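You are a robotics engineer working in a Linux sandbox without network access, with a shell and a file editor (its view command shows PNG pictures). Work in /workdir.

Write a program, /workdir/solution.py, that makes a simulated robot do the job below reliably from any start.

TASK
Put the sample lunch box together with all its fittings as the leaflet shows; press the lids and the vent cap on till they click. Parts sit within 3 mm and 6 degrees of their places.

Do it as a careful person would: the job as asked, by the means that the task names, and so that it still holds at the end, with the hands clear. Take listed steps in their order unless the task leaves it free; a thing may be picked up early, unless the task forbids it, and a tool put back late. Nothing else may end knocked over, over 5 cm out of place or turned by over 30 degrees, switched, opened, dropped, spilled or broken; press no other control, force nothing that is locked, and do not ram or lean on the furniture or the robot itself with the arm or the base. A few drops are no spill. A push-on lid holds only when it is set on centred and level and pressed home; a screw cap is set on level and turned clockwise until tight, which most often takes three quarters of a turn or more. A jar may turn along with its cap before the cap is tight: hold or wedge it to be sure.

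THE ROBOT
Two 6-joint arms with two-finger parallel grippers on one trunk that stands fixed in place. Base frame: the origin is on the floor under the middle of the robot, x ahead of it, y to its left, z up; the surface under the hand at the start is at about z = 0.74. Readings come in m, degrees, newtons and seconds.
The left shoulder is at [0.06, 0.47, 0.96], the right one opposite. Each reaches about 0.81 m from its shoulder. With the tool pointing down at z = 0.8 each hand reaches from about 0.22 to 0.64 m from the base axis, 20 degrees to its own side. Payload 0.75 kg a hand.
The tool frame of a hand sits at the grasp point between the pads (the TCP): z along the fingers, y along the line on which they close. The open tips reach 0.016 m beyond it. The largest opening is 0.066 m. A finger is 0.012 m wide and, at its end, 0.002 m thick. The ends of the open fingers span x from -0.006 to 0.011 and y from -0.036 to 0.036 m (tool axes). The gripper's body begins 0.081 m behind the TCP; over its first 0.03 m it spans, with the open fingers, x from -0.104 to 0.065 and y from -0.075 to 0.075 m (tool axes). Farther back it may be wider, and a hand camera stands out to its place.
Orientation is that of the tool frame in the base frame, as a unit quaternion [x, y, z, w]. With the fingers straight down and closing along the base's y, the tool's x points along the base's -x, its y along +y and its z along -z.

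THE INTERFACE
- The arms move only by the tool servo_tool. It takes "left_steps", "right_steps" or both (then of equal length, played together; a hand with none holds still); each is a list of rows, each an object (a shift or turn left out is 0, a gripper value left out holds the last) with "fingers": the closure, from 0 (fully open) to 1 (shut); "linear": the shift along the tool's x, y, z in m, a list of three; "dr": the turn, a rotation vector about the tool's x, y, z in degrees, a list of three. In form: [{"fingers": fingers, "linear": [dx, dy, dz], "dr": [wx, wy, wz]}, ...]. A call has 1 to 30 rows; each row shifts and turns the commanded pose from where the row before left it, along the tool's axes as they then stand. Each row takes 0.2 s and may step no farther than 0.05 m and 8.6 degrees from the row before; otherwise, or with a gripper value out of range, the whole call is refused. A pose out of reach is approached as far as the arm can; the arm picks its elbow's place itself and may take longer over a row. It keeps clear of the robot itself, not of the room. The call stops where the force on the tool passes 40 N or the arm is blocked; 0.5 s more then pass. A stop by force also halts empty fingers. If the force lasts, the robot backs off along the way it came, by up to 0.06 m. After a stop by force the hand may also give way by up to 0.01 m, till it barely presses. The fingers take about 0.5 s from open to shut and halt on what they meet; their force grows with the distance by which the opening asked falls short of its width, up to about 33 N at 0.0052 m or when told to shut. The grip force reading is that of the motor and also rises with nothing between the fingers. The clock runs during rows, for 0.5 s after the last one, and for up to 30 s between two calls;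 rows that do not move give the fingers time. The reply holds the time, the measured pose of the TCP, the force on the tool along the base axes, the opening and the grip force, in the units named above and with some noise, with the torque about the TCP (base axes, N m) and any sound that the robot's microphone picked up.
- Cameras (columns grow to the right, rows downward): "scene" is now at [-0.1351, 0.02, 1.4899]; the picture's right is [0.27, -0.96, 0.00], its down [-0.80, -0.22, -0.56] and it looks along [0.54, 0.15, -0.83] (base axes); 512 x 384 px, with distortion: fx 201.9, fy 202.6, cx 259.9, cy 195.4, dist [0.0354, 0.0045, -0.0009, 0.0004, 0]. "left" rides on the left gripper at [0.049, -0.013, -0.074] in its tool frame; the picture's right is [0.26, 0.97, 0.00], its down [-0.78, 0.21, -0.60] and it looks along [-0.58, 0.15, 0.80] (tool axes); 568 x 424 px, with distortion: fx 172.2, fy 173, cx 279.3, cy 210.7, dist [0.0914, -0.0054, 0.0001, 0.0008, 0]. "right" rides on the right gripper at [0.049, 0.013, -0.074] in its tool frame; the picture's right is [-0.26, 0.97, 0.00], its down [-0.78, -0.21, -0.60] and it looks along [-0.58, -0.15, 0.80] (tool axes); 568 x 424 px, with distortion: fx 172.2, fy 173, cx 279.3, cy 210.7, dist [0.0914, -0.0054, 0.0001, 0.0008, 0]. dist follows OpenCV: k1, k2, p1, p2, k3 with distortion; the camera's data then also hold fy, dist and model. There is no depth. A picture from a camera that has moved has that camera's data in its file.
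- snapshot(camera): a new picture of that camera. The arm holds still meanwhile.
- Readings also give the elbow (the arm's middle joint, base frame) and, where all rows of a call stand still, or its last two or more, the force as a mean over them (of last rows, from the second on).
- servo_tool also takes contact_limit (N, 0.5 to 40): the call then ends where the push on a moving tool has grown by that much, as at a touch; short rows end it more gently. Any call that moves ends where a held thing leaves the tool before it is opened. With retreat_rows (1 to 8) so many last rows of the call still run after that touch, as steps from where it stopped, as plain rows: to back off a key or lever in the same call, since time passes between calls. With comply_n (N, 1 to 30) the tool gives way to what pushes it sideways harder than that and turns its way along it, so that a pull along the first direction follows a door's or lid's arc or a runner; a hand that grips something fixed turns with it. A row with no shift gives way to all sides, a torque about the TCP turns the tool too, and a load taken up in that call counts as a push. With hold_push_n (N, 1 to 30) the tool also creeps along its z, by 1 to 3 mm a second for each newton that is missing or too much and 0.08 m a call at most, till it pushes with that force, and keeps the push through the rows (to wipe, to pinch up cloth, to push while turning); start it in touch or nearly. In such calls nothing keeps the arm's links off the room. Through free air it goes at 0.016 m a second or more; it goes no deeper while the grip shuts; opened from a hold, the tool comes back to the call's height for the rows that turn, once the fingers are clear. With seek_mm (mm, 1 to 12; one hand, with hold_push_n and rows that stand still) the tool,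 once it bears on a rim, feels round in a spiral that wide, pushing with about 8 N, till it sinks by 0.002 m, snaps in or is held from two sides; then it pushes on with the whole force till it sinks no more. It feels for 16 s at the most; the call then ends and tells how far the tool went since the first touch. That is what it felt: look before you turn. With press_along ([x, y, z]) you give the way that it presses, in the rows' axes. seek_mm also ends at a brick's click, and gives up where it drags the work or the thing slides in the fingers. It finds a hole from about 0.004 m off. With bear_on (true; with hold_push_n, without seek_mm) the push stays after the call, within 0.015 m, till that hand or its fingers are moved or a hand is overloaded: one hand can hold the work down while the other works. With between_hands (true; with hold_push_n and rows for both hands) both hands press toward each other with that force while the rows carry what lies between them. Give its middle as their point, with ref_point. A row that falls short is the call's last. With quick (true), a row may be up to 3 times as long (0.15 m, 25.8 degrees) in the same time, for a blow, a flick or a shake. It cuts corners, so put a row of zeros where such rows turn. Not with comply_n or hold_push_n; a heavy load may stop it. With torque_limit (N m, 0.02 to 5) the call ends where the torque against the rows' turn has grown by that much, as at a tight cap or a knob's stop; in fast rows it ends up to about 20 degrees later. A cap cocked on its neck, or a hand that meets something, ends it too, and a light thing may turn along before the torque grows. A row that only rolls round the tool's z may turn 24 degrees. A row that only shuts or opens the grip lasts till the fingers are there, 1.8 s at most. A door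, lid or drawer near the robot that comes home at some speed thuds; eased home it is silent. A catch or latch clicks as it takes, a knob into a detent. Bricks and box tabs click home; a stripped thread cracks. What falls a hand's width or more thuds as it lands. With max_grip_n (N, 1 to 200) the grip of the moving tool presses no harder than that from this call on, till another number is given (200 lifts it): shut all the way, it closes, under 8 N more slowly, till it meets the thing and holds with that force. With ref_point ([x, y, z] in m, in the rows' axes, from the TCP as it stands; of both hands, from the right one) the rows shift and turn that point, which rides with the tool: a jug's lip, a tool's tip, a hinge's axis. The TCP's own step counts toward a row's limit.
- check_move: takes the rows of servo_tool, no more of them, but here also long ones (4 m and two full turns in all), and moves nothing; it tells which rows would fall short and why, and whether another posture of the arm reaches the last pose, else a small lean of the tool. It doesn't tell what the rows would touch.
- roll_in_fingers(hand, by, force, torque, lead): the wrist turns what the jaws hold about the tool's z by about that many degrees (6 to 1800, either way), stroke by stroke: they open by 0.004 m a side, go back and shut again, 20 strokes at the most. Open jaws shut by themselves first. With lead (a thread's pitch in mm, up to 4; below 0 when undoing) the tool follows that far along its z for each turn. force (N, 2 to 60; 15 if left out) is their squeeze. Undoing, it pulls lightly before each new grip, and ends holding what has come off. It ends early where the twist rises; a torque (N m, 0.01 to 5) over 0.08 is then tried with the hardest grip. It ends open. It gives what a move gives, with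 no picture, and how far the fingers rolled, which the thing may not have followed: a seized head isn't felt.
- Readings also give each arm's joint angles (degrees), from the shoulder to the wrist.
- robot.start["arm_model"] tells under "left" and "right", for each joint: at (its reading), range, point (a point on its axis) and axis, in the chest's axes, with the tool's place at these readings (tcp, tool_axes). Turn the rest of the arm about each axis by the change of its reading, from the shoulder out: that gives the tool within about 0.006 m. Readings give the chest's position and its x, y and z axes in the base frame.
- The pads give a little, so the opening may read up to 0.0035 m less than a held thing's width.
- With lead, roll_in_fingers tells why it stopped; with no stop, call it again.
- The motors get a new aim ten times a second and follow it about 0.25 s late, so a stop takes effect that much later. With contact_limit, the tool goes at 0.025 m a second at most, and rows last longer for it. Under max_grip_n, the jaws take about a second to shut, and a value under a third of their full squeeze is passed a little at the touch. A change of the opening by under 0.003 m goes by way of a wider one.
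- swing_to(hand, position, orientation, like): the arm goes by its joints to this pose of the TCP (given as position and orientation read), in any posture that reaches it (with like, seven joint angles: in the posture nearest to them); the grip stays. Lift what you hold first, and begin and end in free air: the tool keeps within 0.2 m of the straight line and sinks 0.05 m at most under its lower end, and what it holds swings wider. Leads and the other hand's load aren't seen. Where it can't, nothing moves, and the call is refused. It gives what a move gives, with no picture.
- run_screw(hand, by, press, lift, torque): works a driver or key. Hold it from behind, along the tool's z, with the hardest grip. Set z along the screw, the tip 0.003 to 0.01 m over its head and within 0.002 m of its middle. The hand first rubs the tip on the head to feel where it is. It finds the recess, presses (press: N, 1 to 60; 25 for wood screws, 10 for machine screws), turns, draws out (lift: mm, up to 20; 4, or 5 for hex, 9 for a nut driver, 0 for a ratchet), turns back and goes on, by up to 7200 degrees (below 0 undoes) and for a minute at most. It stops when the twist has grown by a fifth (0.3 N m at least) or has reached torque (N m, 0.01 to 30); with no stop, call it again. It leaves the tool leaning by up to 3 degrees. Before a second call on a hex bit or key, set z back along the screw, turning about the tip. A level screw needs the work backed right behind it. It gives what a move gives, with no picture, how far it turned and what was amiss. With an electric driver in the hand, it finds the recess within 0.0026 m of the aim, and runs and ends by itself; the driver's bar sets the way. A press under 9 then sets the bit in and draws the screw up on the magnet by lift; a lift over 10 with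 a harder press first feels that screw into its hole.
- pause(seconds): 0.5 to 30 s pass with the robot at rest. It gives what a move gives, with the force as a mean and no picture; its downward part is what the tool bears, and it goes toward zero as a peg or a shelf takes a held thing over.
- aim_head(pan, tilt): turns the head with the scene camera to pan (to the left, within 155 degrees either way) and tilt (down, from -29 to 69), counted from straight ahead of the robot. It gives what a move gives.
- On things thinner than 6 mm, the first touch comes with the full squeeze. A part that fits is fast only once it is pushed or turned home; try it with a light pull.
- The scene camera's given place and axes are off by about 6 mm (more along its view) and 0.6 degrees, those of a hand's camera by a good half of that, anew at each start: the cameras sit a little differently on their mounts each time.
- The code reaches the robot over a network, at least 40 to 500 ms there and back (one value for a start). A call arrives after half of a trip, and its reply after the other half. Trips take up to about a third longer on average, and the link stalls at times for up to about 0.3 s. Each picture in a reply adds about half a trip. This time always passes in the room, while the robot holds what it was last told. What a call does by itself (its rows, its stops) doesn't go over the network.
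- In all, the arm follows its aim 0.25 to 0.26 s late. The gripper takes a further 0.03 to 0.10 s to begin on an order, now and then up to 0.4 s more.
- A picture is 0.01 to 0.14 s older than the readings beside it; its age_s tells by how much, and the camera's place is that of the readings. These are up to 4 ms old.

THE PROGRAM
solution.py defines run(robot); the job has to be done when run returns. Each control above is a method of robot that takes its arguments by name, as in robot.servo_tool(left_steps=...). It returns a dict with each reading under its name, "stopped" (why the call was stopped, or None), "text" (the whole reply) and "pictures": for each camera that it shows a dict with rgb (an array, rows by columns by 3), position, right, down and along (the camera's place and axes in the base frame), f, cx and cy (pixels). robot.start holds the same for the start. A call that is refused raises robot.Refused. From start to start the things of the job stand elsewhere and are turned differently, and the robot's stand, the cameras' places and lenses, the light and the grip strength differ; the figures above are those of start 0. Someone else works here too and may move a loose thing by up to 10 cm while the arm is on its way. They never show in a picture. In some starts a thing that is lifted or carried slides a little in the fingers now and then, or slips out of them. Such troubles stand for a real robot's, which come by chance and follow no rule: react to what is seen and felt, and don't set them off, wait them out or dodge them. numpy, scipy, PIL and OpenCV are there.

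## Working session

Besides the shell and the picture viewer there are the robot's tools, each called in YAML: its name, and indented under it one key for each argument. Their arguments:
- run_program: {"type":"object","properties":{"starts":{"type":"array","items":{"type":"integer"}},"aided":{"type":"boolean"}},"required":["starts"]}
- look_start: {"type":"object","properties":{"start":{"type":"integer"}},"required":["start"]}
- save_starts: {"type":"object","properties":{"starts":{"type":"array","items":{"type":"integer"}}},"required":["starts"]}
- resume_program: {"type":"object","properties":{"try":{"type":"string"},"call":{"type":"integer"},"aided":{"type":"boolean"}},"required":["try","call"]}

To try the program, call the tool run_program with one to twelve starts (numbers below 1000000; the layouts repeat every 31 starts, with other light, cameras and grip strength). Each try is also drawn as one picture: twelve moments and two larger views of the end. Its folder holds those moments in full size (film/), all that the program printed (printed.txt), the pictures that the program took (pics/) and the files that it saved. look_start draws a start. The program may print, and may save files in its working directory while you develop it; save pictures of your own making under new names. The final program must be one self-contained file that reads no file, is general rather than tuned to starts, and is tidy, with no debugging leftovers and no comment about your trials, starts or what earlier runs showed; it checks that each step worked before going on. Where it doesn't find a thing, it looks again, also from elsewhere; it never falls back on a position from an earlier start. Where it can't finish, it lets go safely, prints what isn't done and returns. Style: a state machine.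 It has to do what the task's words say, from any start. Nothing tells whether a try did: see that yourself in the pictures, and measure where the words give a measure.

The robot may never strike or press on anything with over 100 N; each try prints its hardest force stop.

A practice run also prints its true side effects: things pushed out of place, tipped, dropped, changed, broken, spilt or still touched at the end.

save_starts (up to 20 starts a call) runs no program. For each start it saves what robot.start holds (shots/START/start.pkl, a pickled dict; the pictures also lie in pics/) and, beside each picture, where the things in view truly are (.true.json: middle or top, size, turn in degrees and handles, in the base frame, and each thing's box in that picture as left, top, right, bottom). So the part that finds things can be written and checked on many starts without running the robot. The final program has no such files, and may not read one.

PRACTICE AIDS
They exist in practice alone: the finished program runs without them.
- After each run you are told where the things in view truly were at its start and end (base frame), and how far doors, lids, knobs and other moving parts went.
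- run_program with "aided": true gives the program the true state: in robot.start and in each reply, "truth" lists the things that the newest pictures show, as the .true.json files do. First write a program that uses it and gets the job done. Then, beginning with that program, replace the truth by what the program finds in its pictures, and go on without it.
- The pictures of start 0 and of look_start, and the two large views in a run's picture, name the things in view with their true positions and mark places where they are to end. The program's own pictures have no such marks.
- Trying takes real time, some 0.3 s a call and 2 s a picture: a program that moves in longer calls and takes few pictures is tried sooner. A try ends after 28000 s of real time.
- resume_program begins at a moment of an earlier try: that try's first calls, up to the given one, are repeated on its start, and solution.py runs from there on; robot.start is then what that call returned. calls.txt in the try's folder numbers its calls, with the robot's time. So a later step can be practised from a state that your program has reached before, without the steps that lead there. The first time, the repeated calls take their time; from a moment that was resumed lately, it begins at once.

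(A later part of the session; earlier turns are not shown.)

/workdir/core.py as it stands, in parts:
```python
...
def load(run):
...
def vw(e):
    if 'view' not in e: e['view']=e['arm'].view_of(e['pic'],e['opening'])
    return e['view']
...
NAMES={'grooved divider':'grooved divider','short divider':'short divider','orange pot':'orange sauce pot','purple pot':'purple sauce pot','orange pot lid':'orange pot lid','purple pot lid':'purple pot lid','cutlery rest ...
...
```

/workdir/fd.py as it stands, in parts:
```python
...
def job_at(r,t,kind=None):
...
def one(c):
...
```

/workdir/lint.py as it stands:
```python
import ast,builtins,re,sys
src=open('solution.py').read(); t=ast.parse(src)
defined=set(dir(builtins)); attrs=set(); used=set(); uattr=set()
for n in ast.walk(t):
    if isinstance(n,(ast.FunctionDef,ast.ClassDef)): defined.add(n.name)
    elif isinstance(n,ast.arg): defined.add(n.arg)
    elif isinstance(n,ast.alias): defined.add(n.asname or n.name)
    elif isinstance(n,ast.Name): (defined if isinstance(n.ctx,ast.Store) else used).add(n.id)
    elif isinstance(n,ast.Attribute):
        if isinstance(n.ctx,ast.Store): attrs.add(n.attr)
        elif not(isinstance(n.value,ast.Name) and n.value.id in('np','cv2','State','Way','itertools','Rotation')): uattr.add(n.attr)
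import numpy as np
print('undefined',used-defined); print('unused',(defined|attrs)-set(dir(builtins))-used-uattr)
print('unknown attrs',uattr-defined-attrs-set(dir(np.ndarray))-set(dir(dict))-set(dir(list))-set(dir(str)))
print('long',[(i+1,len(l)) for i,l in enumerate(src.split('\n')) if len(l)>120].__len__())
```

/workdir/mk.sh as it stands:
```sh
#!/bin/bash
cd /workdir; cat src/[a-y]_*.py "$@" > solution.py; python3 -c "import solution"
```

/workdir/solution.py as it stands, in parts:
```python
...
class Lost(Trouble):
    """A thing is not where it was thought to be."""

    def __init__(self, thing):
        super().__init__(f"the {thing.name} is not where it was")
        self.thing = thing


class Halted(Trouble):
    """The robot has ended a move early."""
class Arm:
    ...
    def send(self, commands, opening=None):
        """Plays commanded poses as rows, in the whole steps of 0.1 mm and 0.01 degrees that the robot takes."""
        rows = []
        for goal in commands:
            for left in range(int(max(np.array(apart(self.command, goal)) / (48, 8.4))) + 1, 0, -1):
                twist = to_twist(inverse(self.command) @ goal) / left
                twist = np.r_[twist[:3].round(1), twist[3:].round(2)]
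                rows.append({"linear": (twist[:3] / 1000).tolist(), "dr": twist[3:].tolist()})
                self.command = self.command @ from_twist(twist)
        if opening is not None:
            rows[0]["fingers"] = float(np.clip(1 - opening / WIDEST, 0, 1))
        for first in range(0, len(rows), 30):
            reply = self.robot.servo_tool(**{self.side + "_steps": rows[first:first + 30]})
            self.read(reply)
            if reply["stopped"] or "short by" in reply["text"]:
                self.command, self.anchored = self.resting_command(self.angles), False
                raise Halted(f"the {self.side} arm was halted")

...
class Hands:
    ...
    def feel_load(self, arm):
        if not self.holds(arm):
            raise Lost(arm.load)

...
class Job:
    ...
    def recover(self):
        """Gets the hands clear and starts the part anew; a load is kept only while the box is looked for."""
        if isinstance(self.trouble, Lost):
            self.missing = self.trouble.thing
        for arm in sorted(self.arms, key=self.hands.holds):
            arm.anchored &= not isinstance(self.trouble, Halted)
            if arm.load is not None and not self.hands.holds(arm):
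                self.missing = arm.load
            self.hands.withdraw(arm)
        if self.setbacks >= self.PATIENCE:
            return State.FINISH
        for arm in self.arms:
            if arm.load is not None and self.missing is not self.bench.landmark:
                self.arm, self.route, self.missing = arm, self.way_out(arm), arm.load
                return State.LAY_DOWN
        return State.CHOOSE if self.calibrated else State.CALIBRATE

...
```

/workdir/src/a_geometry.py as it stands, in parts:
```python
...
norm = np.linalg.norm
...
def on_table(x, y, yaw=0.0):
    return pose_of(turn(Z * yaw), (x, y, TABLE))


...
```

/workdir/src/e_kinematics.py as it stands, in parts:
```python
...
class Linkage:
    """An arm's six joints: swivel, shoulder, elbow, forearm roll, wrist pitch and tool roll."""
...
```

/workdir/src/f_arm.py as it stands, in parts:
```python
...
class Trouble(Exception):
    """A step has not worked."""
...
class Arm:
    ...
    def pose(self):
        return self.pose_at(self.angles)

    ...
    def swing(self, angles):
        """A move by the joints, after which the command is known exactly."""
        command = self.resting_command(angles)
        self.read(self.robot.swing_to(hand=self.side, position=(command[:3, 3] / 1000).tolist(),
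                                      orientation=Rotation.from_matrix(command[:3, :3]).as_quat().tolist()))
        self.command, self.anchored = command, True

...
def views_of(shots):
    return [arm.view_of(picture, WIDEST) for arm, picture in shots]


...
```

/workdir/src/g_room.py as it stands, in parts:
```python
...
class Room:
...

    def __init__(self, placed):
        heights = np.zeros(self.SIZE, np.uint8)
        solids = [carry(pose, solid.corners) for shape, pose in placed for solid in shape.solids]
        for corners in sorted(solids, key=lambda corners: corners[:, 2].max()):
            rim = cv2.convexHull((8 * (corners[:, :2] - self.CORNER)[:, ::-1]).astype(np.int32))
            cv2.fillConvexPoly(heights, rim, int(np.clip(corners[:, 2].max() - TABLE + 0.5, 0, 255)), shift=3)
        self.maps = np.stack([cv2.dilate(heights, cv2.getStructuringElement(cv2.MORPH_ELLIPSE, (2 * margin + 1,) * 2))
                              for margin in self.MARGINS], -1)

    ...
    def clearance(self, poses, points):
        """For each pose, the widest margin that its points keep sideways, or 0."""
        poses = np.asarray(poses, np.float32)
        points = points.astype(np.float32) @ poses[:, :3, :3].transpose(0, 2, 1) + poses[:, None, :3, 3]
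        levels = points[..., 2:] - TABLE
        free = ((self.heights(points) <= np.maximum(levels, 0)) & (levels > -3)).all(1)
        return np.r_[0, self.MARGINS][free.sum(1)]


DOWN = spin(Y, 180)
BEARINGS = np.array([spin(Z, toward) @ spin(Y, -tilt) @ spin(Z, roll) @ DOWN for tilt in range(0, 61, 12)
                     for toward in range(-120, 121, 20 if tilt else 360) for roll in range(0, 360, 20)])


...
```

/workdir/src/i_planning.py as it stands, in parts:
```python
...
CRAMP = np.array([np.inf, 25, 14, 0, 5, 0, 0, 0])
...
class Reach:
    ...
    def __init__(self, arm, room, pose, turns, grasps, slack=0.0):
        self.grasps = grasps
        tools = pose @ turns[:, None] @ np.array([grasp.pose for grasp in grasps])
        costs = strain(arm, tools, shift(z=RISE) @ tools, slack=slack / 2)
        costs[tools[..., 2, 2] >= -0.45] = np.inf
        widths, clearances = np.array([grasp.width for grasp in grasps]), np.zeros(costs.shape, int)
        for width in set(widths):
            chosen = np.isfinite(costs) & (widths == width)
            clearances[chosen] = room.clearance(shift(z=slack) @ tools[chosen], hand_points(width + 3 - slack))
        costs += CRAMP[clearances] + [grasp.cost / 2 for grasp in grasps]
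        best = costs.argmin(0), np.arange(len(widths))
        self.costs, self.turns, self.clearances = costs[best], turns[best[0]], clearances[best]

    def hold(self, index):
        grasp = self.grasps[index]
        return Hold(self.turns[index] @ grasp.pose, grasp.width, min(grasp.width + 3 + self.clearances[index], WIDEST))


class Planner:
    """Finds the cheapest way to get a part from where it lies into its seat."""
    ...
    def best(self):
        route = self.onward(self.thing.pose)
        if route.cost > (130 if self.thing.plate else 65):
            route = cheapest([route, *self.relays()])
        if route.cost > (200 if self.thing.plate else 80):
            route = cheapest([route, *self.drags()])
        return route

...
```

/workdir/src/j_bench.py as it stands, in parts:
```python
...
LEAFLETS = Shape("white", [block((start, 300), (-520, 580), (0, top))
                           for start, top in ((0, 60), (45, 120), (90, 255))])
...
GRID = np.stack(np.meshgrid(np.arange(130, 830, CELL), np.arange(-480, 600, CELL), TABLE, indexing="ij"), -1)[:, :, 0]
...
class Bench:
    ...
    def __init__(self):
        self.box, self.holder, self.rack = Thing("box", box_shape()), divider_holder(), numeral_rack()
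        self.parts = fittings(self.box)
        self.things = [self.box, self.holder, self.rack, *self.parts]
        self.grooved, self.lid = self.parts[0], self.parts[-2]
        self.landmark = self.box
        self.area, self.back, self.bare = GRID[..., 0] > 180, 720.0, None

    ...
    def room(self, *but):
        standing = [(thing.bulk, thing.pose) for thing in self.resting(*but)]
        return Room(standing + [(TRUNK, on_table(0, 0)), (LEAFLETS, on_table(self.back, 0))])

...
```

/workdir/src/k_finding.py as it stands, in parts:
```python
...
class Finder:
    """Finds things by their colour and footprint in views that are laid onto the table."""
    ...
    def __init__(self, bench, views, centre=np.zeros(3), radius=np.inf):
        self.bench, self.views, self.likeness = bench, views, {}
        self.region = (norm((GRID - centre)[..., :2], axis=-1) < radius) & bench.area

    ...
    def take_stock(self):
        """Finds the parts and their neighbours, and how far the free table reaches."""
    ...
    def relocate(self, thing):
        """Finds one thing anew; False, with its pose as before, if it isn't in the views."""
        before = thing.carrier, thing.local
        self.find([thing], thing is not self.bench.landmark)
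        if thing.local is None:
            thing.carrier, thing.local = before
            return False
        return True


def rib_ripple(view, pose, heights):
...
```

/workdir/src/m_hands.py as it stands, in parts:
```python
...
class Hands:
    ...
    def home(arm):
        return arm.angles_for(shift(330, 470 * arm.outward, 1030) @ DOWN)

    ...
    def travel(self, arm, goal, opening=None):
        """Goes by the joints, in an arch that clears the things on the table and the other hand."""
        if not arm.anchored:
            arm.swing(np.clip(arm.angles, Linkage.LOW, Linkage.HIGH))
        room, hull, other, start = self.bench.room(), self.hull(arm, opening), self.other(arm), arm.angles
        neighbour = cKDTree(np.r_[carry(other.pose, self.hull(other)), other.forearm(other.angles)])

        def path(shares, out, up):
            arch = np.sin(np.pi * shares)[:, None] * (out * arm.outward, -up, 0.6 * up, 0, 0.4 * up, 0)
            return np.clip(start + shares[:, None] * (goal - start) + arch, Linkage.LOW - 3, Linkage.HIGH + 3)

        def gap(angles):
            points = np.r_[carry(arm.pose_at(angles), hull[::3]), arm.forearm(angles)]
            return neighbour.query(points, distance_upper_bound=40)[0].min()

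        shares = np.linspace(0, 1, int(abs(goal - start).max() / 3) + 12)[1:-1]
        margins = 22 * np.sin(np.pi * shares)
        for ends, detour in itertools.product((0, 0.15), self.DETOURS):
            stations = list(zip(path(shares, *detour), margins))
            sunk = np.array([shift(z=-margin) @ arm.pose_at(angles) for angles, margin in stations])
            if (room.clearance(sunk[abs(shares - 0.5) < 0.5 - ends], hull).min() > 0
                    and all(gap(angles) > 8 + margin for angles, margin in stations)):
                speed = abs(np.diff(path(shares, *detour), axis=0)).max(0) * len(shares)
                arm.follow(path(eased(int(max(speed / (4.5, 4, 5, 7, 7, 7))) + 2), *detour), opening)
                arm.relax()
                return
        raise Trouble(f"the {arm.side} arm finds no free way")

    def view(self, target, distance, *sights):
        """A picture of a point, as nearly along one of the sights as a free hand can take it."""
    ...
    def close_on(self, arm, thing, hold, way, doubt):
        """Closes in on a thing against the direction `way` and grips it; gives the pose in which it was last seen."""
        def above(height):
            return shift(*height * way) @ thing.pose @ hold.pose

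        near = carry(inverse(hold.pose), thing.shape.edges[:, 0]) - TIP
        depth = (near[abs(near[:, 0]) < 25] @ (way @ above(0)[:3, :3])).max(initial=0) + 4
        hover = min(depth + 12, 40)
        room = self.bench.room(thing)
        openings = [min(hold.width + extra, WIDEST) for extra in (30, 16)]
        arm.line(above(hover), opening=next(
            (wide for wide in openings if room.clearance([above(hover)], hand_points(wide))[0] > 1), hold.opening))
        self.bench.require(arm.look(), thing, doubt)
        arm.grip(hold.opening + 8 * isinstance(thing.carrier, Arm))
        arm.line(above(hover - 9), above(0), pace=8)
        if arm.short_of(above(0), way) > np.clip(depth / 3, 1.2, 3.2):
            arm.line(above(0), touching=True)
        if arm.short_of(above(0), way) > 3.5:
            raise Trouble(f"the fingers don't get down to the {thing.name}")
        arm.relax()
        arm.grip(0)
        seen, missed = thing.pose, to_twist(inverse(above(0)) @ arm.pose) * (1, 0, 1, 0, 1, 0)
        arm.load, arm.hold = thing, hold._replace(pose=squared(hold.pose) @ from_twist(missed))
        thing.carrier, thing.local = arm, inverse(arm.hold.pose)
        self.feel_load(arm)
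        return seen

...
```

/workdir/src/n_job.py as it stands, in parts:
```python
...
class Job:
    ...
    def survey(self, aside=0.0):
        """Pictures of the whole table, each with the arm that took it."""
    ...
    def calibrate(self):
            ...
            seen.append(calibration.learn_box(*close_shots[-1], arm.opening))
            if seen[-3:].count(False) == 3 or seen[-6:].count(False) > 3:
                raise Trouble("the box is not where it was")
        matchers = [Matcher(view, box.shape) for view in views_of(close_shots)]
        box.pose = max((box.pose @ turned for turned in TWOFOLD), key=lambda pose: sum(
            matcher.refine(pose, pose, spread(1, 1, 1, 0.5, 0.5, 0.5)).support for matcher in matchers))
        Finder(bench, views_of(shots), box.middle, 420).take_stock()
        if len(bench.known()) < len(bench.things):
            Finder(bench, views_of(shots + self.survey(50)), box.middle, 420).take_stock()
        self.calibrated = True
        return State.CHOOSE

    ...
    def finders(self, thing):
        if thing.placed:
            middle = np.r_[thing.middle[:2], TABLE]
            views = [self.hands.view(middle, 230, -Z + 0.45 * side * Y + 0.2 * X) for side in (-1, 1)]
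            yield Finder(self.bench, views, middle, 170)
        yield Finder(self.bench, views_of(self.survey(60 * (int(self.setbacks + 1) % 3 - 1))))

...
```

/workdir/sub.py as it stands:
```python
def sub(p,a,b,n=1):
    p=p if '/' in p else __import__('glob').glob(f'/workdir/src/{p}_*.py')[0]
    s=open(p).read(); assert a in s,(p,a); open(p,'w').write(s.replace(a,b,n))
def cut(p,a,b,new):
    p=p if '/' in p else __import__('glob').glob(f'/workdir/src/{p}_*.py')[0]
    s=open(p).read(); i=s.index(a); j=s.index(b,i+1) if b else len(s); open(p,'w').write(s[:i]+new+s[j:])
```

```bash
cd /workdir && cat > e.py <<'E'
from sub import *
sub('n','Finder(bench, views_of(shots + self.survey(50)), box.middle, 420)','Finder(bench, views_of(shots + self.survey(50)), box.middle, 500)')
sub('g','''    def __init__(self, placed):
        heights''','''    def __init__(self, placed, snags=()):
        self.snags = snags
        heights''')
sub('g','''        return np.r_[0, self.MARGINS][free.sum(1)]
''','''        return np.r_[0, self.MARGINS][free.sum(1)]

    def snagging(self, poses):
        """For each pose, how often a hand has got stuck on its way to one like it."""
        return sum((norm(change[..., :3, 3], axis=-1) < 15) & (norm(change[..., :3, :3], axis=(-2, -1)) < 0.7)
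                   for change in (poses - snag for snag in self.snags))
''')
sub('i','costs += CRAMP[clearances] + [grasp','costs += CRAMP[clearances] + 20 * room.snagging(tools) + [grasp')
sub('j','''        self.landmark = self.box
''','''        self.landmark, self.snags = self.box, []
''')
sub('j','(LEAFLETS, on_table(self.back, 0))])','(LEAFLETS, on_table(self.back, 0))], self.snags)')
sub('m','''            raise Trouble(f"the fingers don't get down''','''            self.bench.snags.append(above(0))
            raise Trouble(f"the fingers don't get down''')
sub('m','''        """Goes by the joints, in an arch that clears the things on the table and the other hand."""
        if not arm.anchored:
            arm.swing(np.clip(arm.angles, Linkage.LOW, Linkage.HIGH))
''','''        """Takes an arm to some joint angles, if need be by way of its home."""
        if not arm.anchored:
            arm.swing(np.clip(arm.angles, Linkage.LOW, Linkage.HIGH))
        if not any(all(self.arch(arm, stop, opening) for stop in stops) for stops in ([goal], [self.home(arm), goal])):
            raise Trouble(f"the {arm.side} arm finds no free way")

    def arch(self, arm, goal, opening):
        """Goes by the joints, in an arch that clears the things on the table and the other hand, if there is one."""
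''')
sub('m','''            arch = np.sin(np.pi * shares)[:, None] * (out * arm.outward, -up, 0.6 * up, 0, 0.4 * up, 0)
            return np.clip(start + shares[:, None] * (goal - start) + arch,''','''            bulge = np.sin(np.pi * shares)[:, None] * (out * arm.outward, -up, 0.6 * up, 0, 0.4 * up, 0)
            return np.clip(start + shares[:, None] * (goal - start) + bulge,''')
sub('m','''                return
        raise Trouble(f"the {arm.side} arm finds no free way")
''','''                return True
        return False
''')
E
python3 e.py && cat > t.py <<'E'
from fd import *
# wider second stock-taking, and the ways that were blocked
for r,t0 in (('036_start154',243.9),):
    L=load(r); j,t=job_at(r,260); b=j.bench
    E=[e for e in L if e['tag']=='calibrate']; V=[vw(e) for e in E[-28:-20]+E[-8:]]
    Finder(b,V,b.box.middle,500).take_stock()
    for x in b.things:
        tr=E[-1]['truth'].get(NAMES[x.name]); print(x.name,x.placed and x.middle-1000*np.array(tr['centre']))
    print(GRID[b.area].min(0),GRID[b.area].max(0),b.back)
for r in ('034_start136','034_start141','036_start147','036_start148'):
    L=load(r); j,t=job_at(r,200); b=j.bench; a0=(GRID[b.area].min(0)[:2],GRID[b.area].max(0)[:2],b.back)
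    E=[e for e in L if e['tag']=='calibrate']; V=[vw(e) for e in E[:8]]
    for dy in (-100,100):
        Finder(b,V,b.box.middle+dy*Y,500).take_stock()
        print(r,dy,[x.placed and int(norm(x.middle-1000*np.array(E[-1]['truth'][NAMES[x.name]]['centre']))) for x in b.things],GRID[b.area].min(0)[:2],GRID[b.area].max(0)[:2],int(b.back),a0)
j,t=job_at('036_start154',370.5); j.bench.snags=[j.part.pose@j.route.hold.pose]; r=Planner(j.arms,j.bench,j.part).best(); print(r.cost,r.way,r.arm.side,(j.part.pose@r.hold.pose).round(2))
j,t=job_at('036_start149',1476.4)
for a in j.arms:
    def follow(path,opening=None,a=a): a.angles=path[-1]; print(a.side,'to',a.angles)
    a.follow=follow; a.relax=lambda:0; a.look=lambda:0; a.anchored=True
next(j.finders(j.part))
E
OMP_NUM_THREADS=1 python3 t.py
```

```text
box [ 2.1 -2.6  0.6]
divider holder [ 2.7 -2.6  1. ]Traceback (most recent call last):
  File "/workdir/t.py", line 8, in <module>
    tr=E[-1]['truth'].get(NAMES[x.name]); print(x.name,x.placed and x.middle-1000*np.array(tr['centre']))
                                                                                           ~~^^^^^^^^^^
TypeError: 'NoneType' object is not subscriptable
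```

```bash
cd /workdir && sed -i "s/x.middle-1000\*np.array(tr\['centre'\]))/x.middle-1000*np.array(tr['centre'] if tr else 0))/; s/E\[-1\]\['truth'\]\[NAMES\[x.name\]\]\['centre'\]/E[-1]['truth'].get(NAMES[x.name],{'centre':0})['centre']/" t.py && OMP_NUM_THREADS=1 python3 t.py
```

```text
box [ 2.1 -2.6  0.6]
divider holder [ 2.7 -2.6  1. ]
numeral rack [ 412.9 -299.2  749.1]
grooved divider [ 3.1 -2.   0.9]
short divider [ 2.6 -3.1  0.4]
orange pot [ 0.1 -5.2 -0.4]
purple pot [-0.1 -3.   0.2]
orange pot lid [ 0.4 -4.3 -0.9]
purple pot lid [-1.6 -3.4 -0.6]
cutlery rest [ 4.1 -0.6  1.1]
spoon [ 2.2 -1.6  0.5]
fork [ 2.1 -2.3  0.6]
box lid [ 1.3 -2.2  0.9]
vent cap [-0.1 -3.6 -0. ]
[ 206. -350.  740.] [682. 418. 740.] 678.3803238989633
034_start136 -100 [6, 5, 948, 5, 3, 6, 5, 9, 7, 6, 5, 6, 6, 6] [ 260. -458.] [710. 370.] 706 (array([ 260., -418.]), array([712., 370.]), np.float64(708.6013859486598))
034_start136 100 [6, 5, 948, 5, 3, 6, 5, 9, 7, 6, 5, 6, 7, 6] [ 260. -410.] [712. 370.] 708 (array([ 260., -418.]), array([712., 370.]), np.float64(708.6013859486598))
034_start141 -100 [4, 3, 888, 6, 3, 4, 4, 5, 5, 2, 3, 4, 5, 5] [ 202. -390.] [652. 464.] 648 (array([ 202., -354.]), array([652., 464.]), np.float64(648.5172344701198))
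034_start141 100 [4, 3, 888, 6, 3, 4, 4, 5, 5, 2, 3, 4, 5, 5] [ 202. -314.] [652. 464.] 648 (array([ 202., -354.]), array([652., 464.]), np.float64(648.5172344701198))
036_start147 -100 [2, 2, 922, 1, 4, 2, 3, 3, 3, 2, 2, 2, 3, 2] [ 204. -450.] [662. 364.] 659 (array([ 204., -410.]), array([662., 364.]), np.float64(659.7046289740932))
036_start147 100 [2, 2, 922, 1, 4, 2, 3, 3, 3, 2, 2, 2, 3, 2] [ 204. -404.] [662. 364.] 659 (array([ 204., -410.]), array([662., 364.]), np.float64(659.7046289740932))
036_start148 -100 [5, 5, 954, 6, 6, 2, 3, 2, 2, 3, 5, 2, 5, 3] [ 300. -382.] [750. 418.] 747 (array([ 300., -342.]), array([750., 418.]), np.float64(747.856185699446))
036_start148 100 [5, 5, 954, 6, 6, 2, 3, 2, 2, 3, 5, 2, 5, 3] [ 300. -332.] [750. 418.] 747 (array([ 300., -342.]), array([750., 418.]), np.float64(747.856185699446))
51.32909465081364 Way.RELAY right [[  -0.3    0.9   -0.3  377.4]
 [   0.7    0.4    0.7 -166.6]
 [   0.7   -0.    -0.7  768.9]
 [   0.     0.     0.     1. ]]
left to [  0.6 -16.4 113.   -1.2  83.1  -2.2]
left to [-66.6  12.  123.3  52.8  19.1  62.7]
left to [-76.3  46.1  61.7  35.2  79.2 131.5]
```

```bash
cd /workdir && cat > e.py <<'E'
from sub import *
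sub('f','''    def __init__(self, thing):
        super().__init__(f"the {thing.name} is not where it was")''','''    def __init__(self, thing, place="where it was"):
        super().__init__(f"the {thing.name} is not {place}")''')
sub('m','raise Lost(arm.load)','raise Lost(arm.load, "in the fingers")')
sub('f','''raise Halted(f"the {self.side} arm was halted")''','''raise Halted(f"the {self.side} arm was halted ({reply['stopped'] or 'out of reach'})")''')
sub('n','''        if isinstance(self.trouble, Lost):
''','''        print(f"Setback: {self.trouble}.")
        if isinstance(self.trouble, Lost):
''')
E
python3 e.py && ./mk.sh && python3 lint.py; awk 'length>120' solution.py; wc -l solution.py; grep -h "TEXT stopped" runs/03[46]_*/out.txt | cut -c1-200 | head -5
```

```text
undefined {'trouble'}
unused {'finish', 'press', 'inspect', '_', 'choose', 'calibrate', 'release', 'review', 'approach', 'recover', 'check'}
unknown attrs {'simplices', 'inv', 'volume', 'equations', 'Refused', 'normal', 'svd', 'support', 'findall', 'setter', 'as_rotvec', 'as_matrix', '_replace', 'multivariate_normal', 'servo_tool', 'swing_to', 'as_quat', 'query', 'default_rng', 'snapshot', 'cholesky', 'permutation', 'solve', 'neighbors', 'integers'}
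long 0
2209 solution.py
944    TEXT stopped in row 7 (left hand): the held thing left the tool; the commanded pose is now the measured one
991    TEXT stopped in row 8 (left hand): the held thing left the tool; the commanded pose is now the measured one
630    TEXT stopped in row 13 (left hand): the held thing left the tool; the commanded pose is now the measured one
654    TEXT stopped in row 30 (left hand): the held thing left the tool; the commanded pose is now the measured one
1005    TEXT stopped in row 7 (left hand): the held thing left the tool; the commanded pose is now the measured one
```

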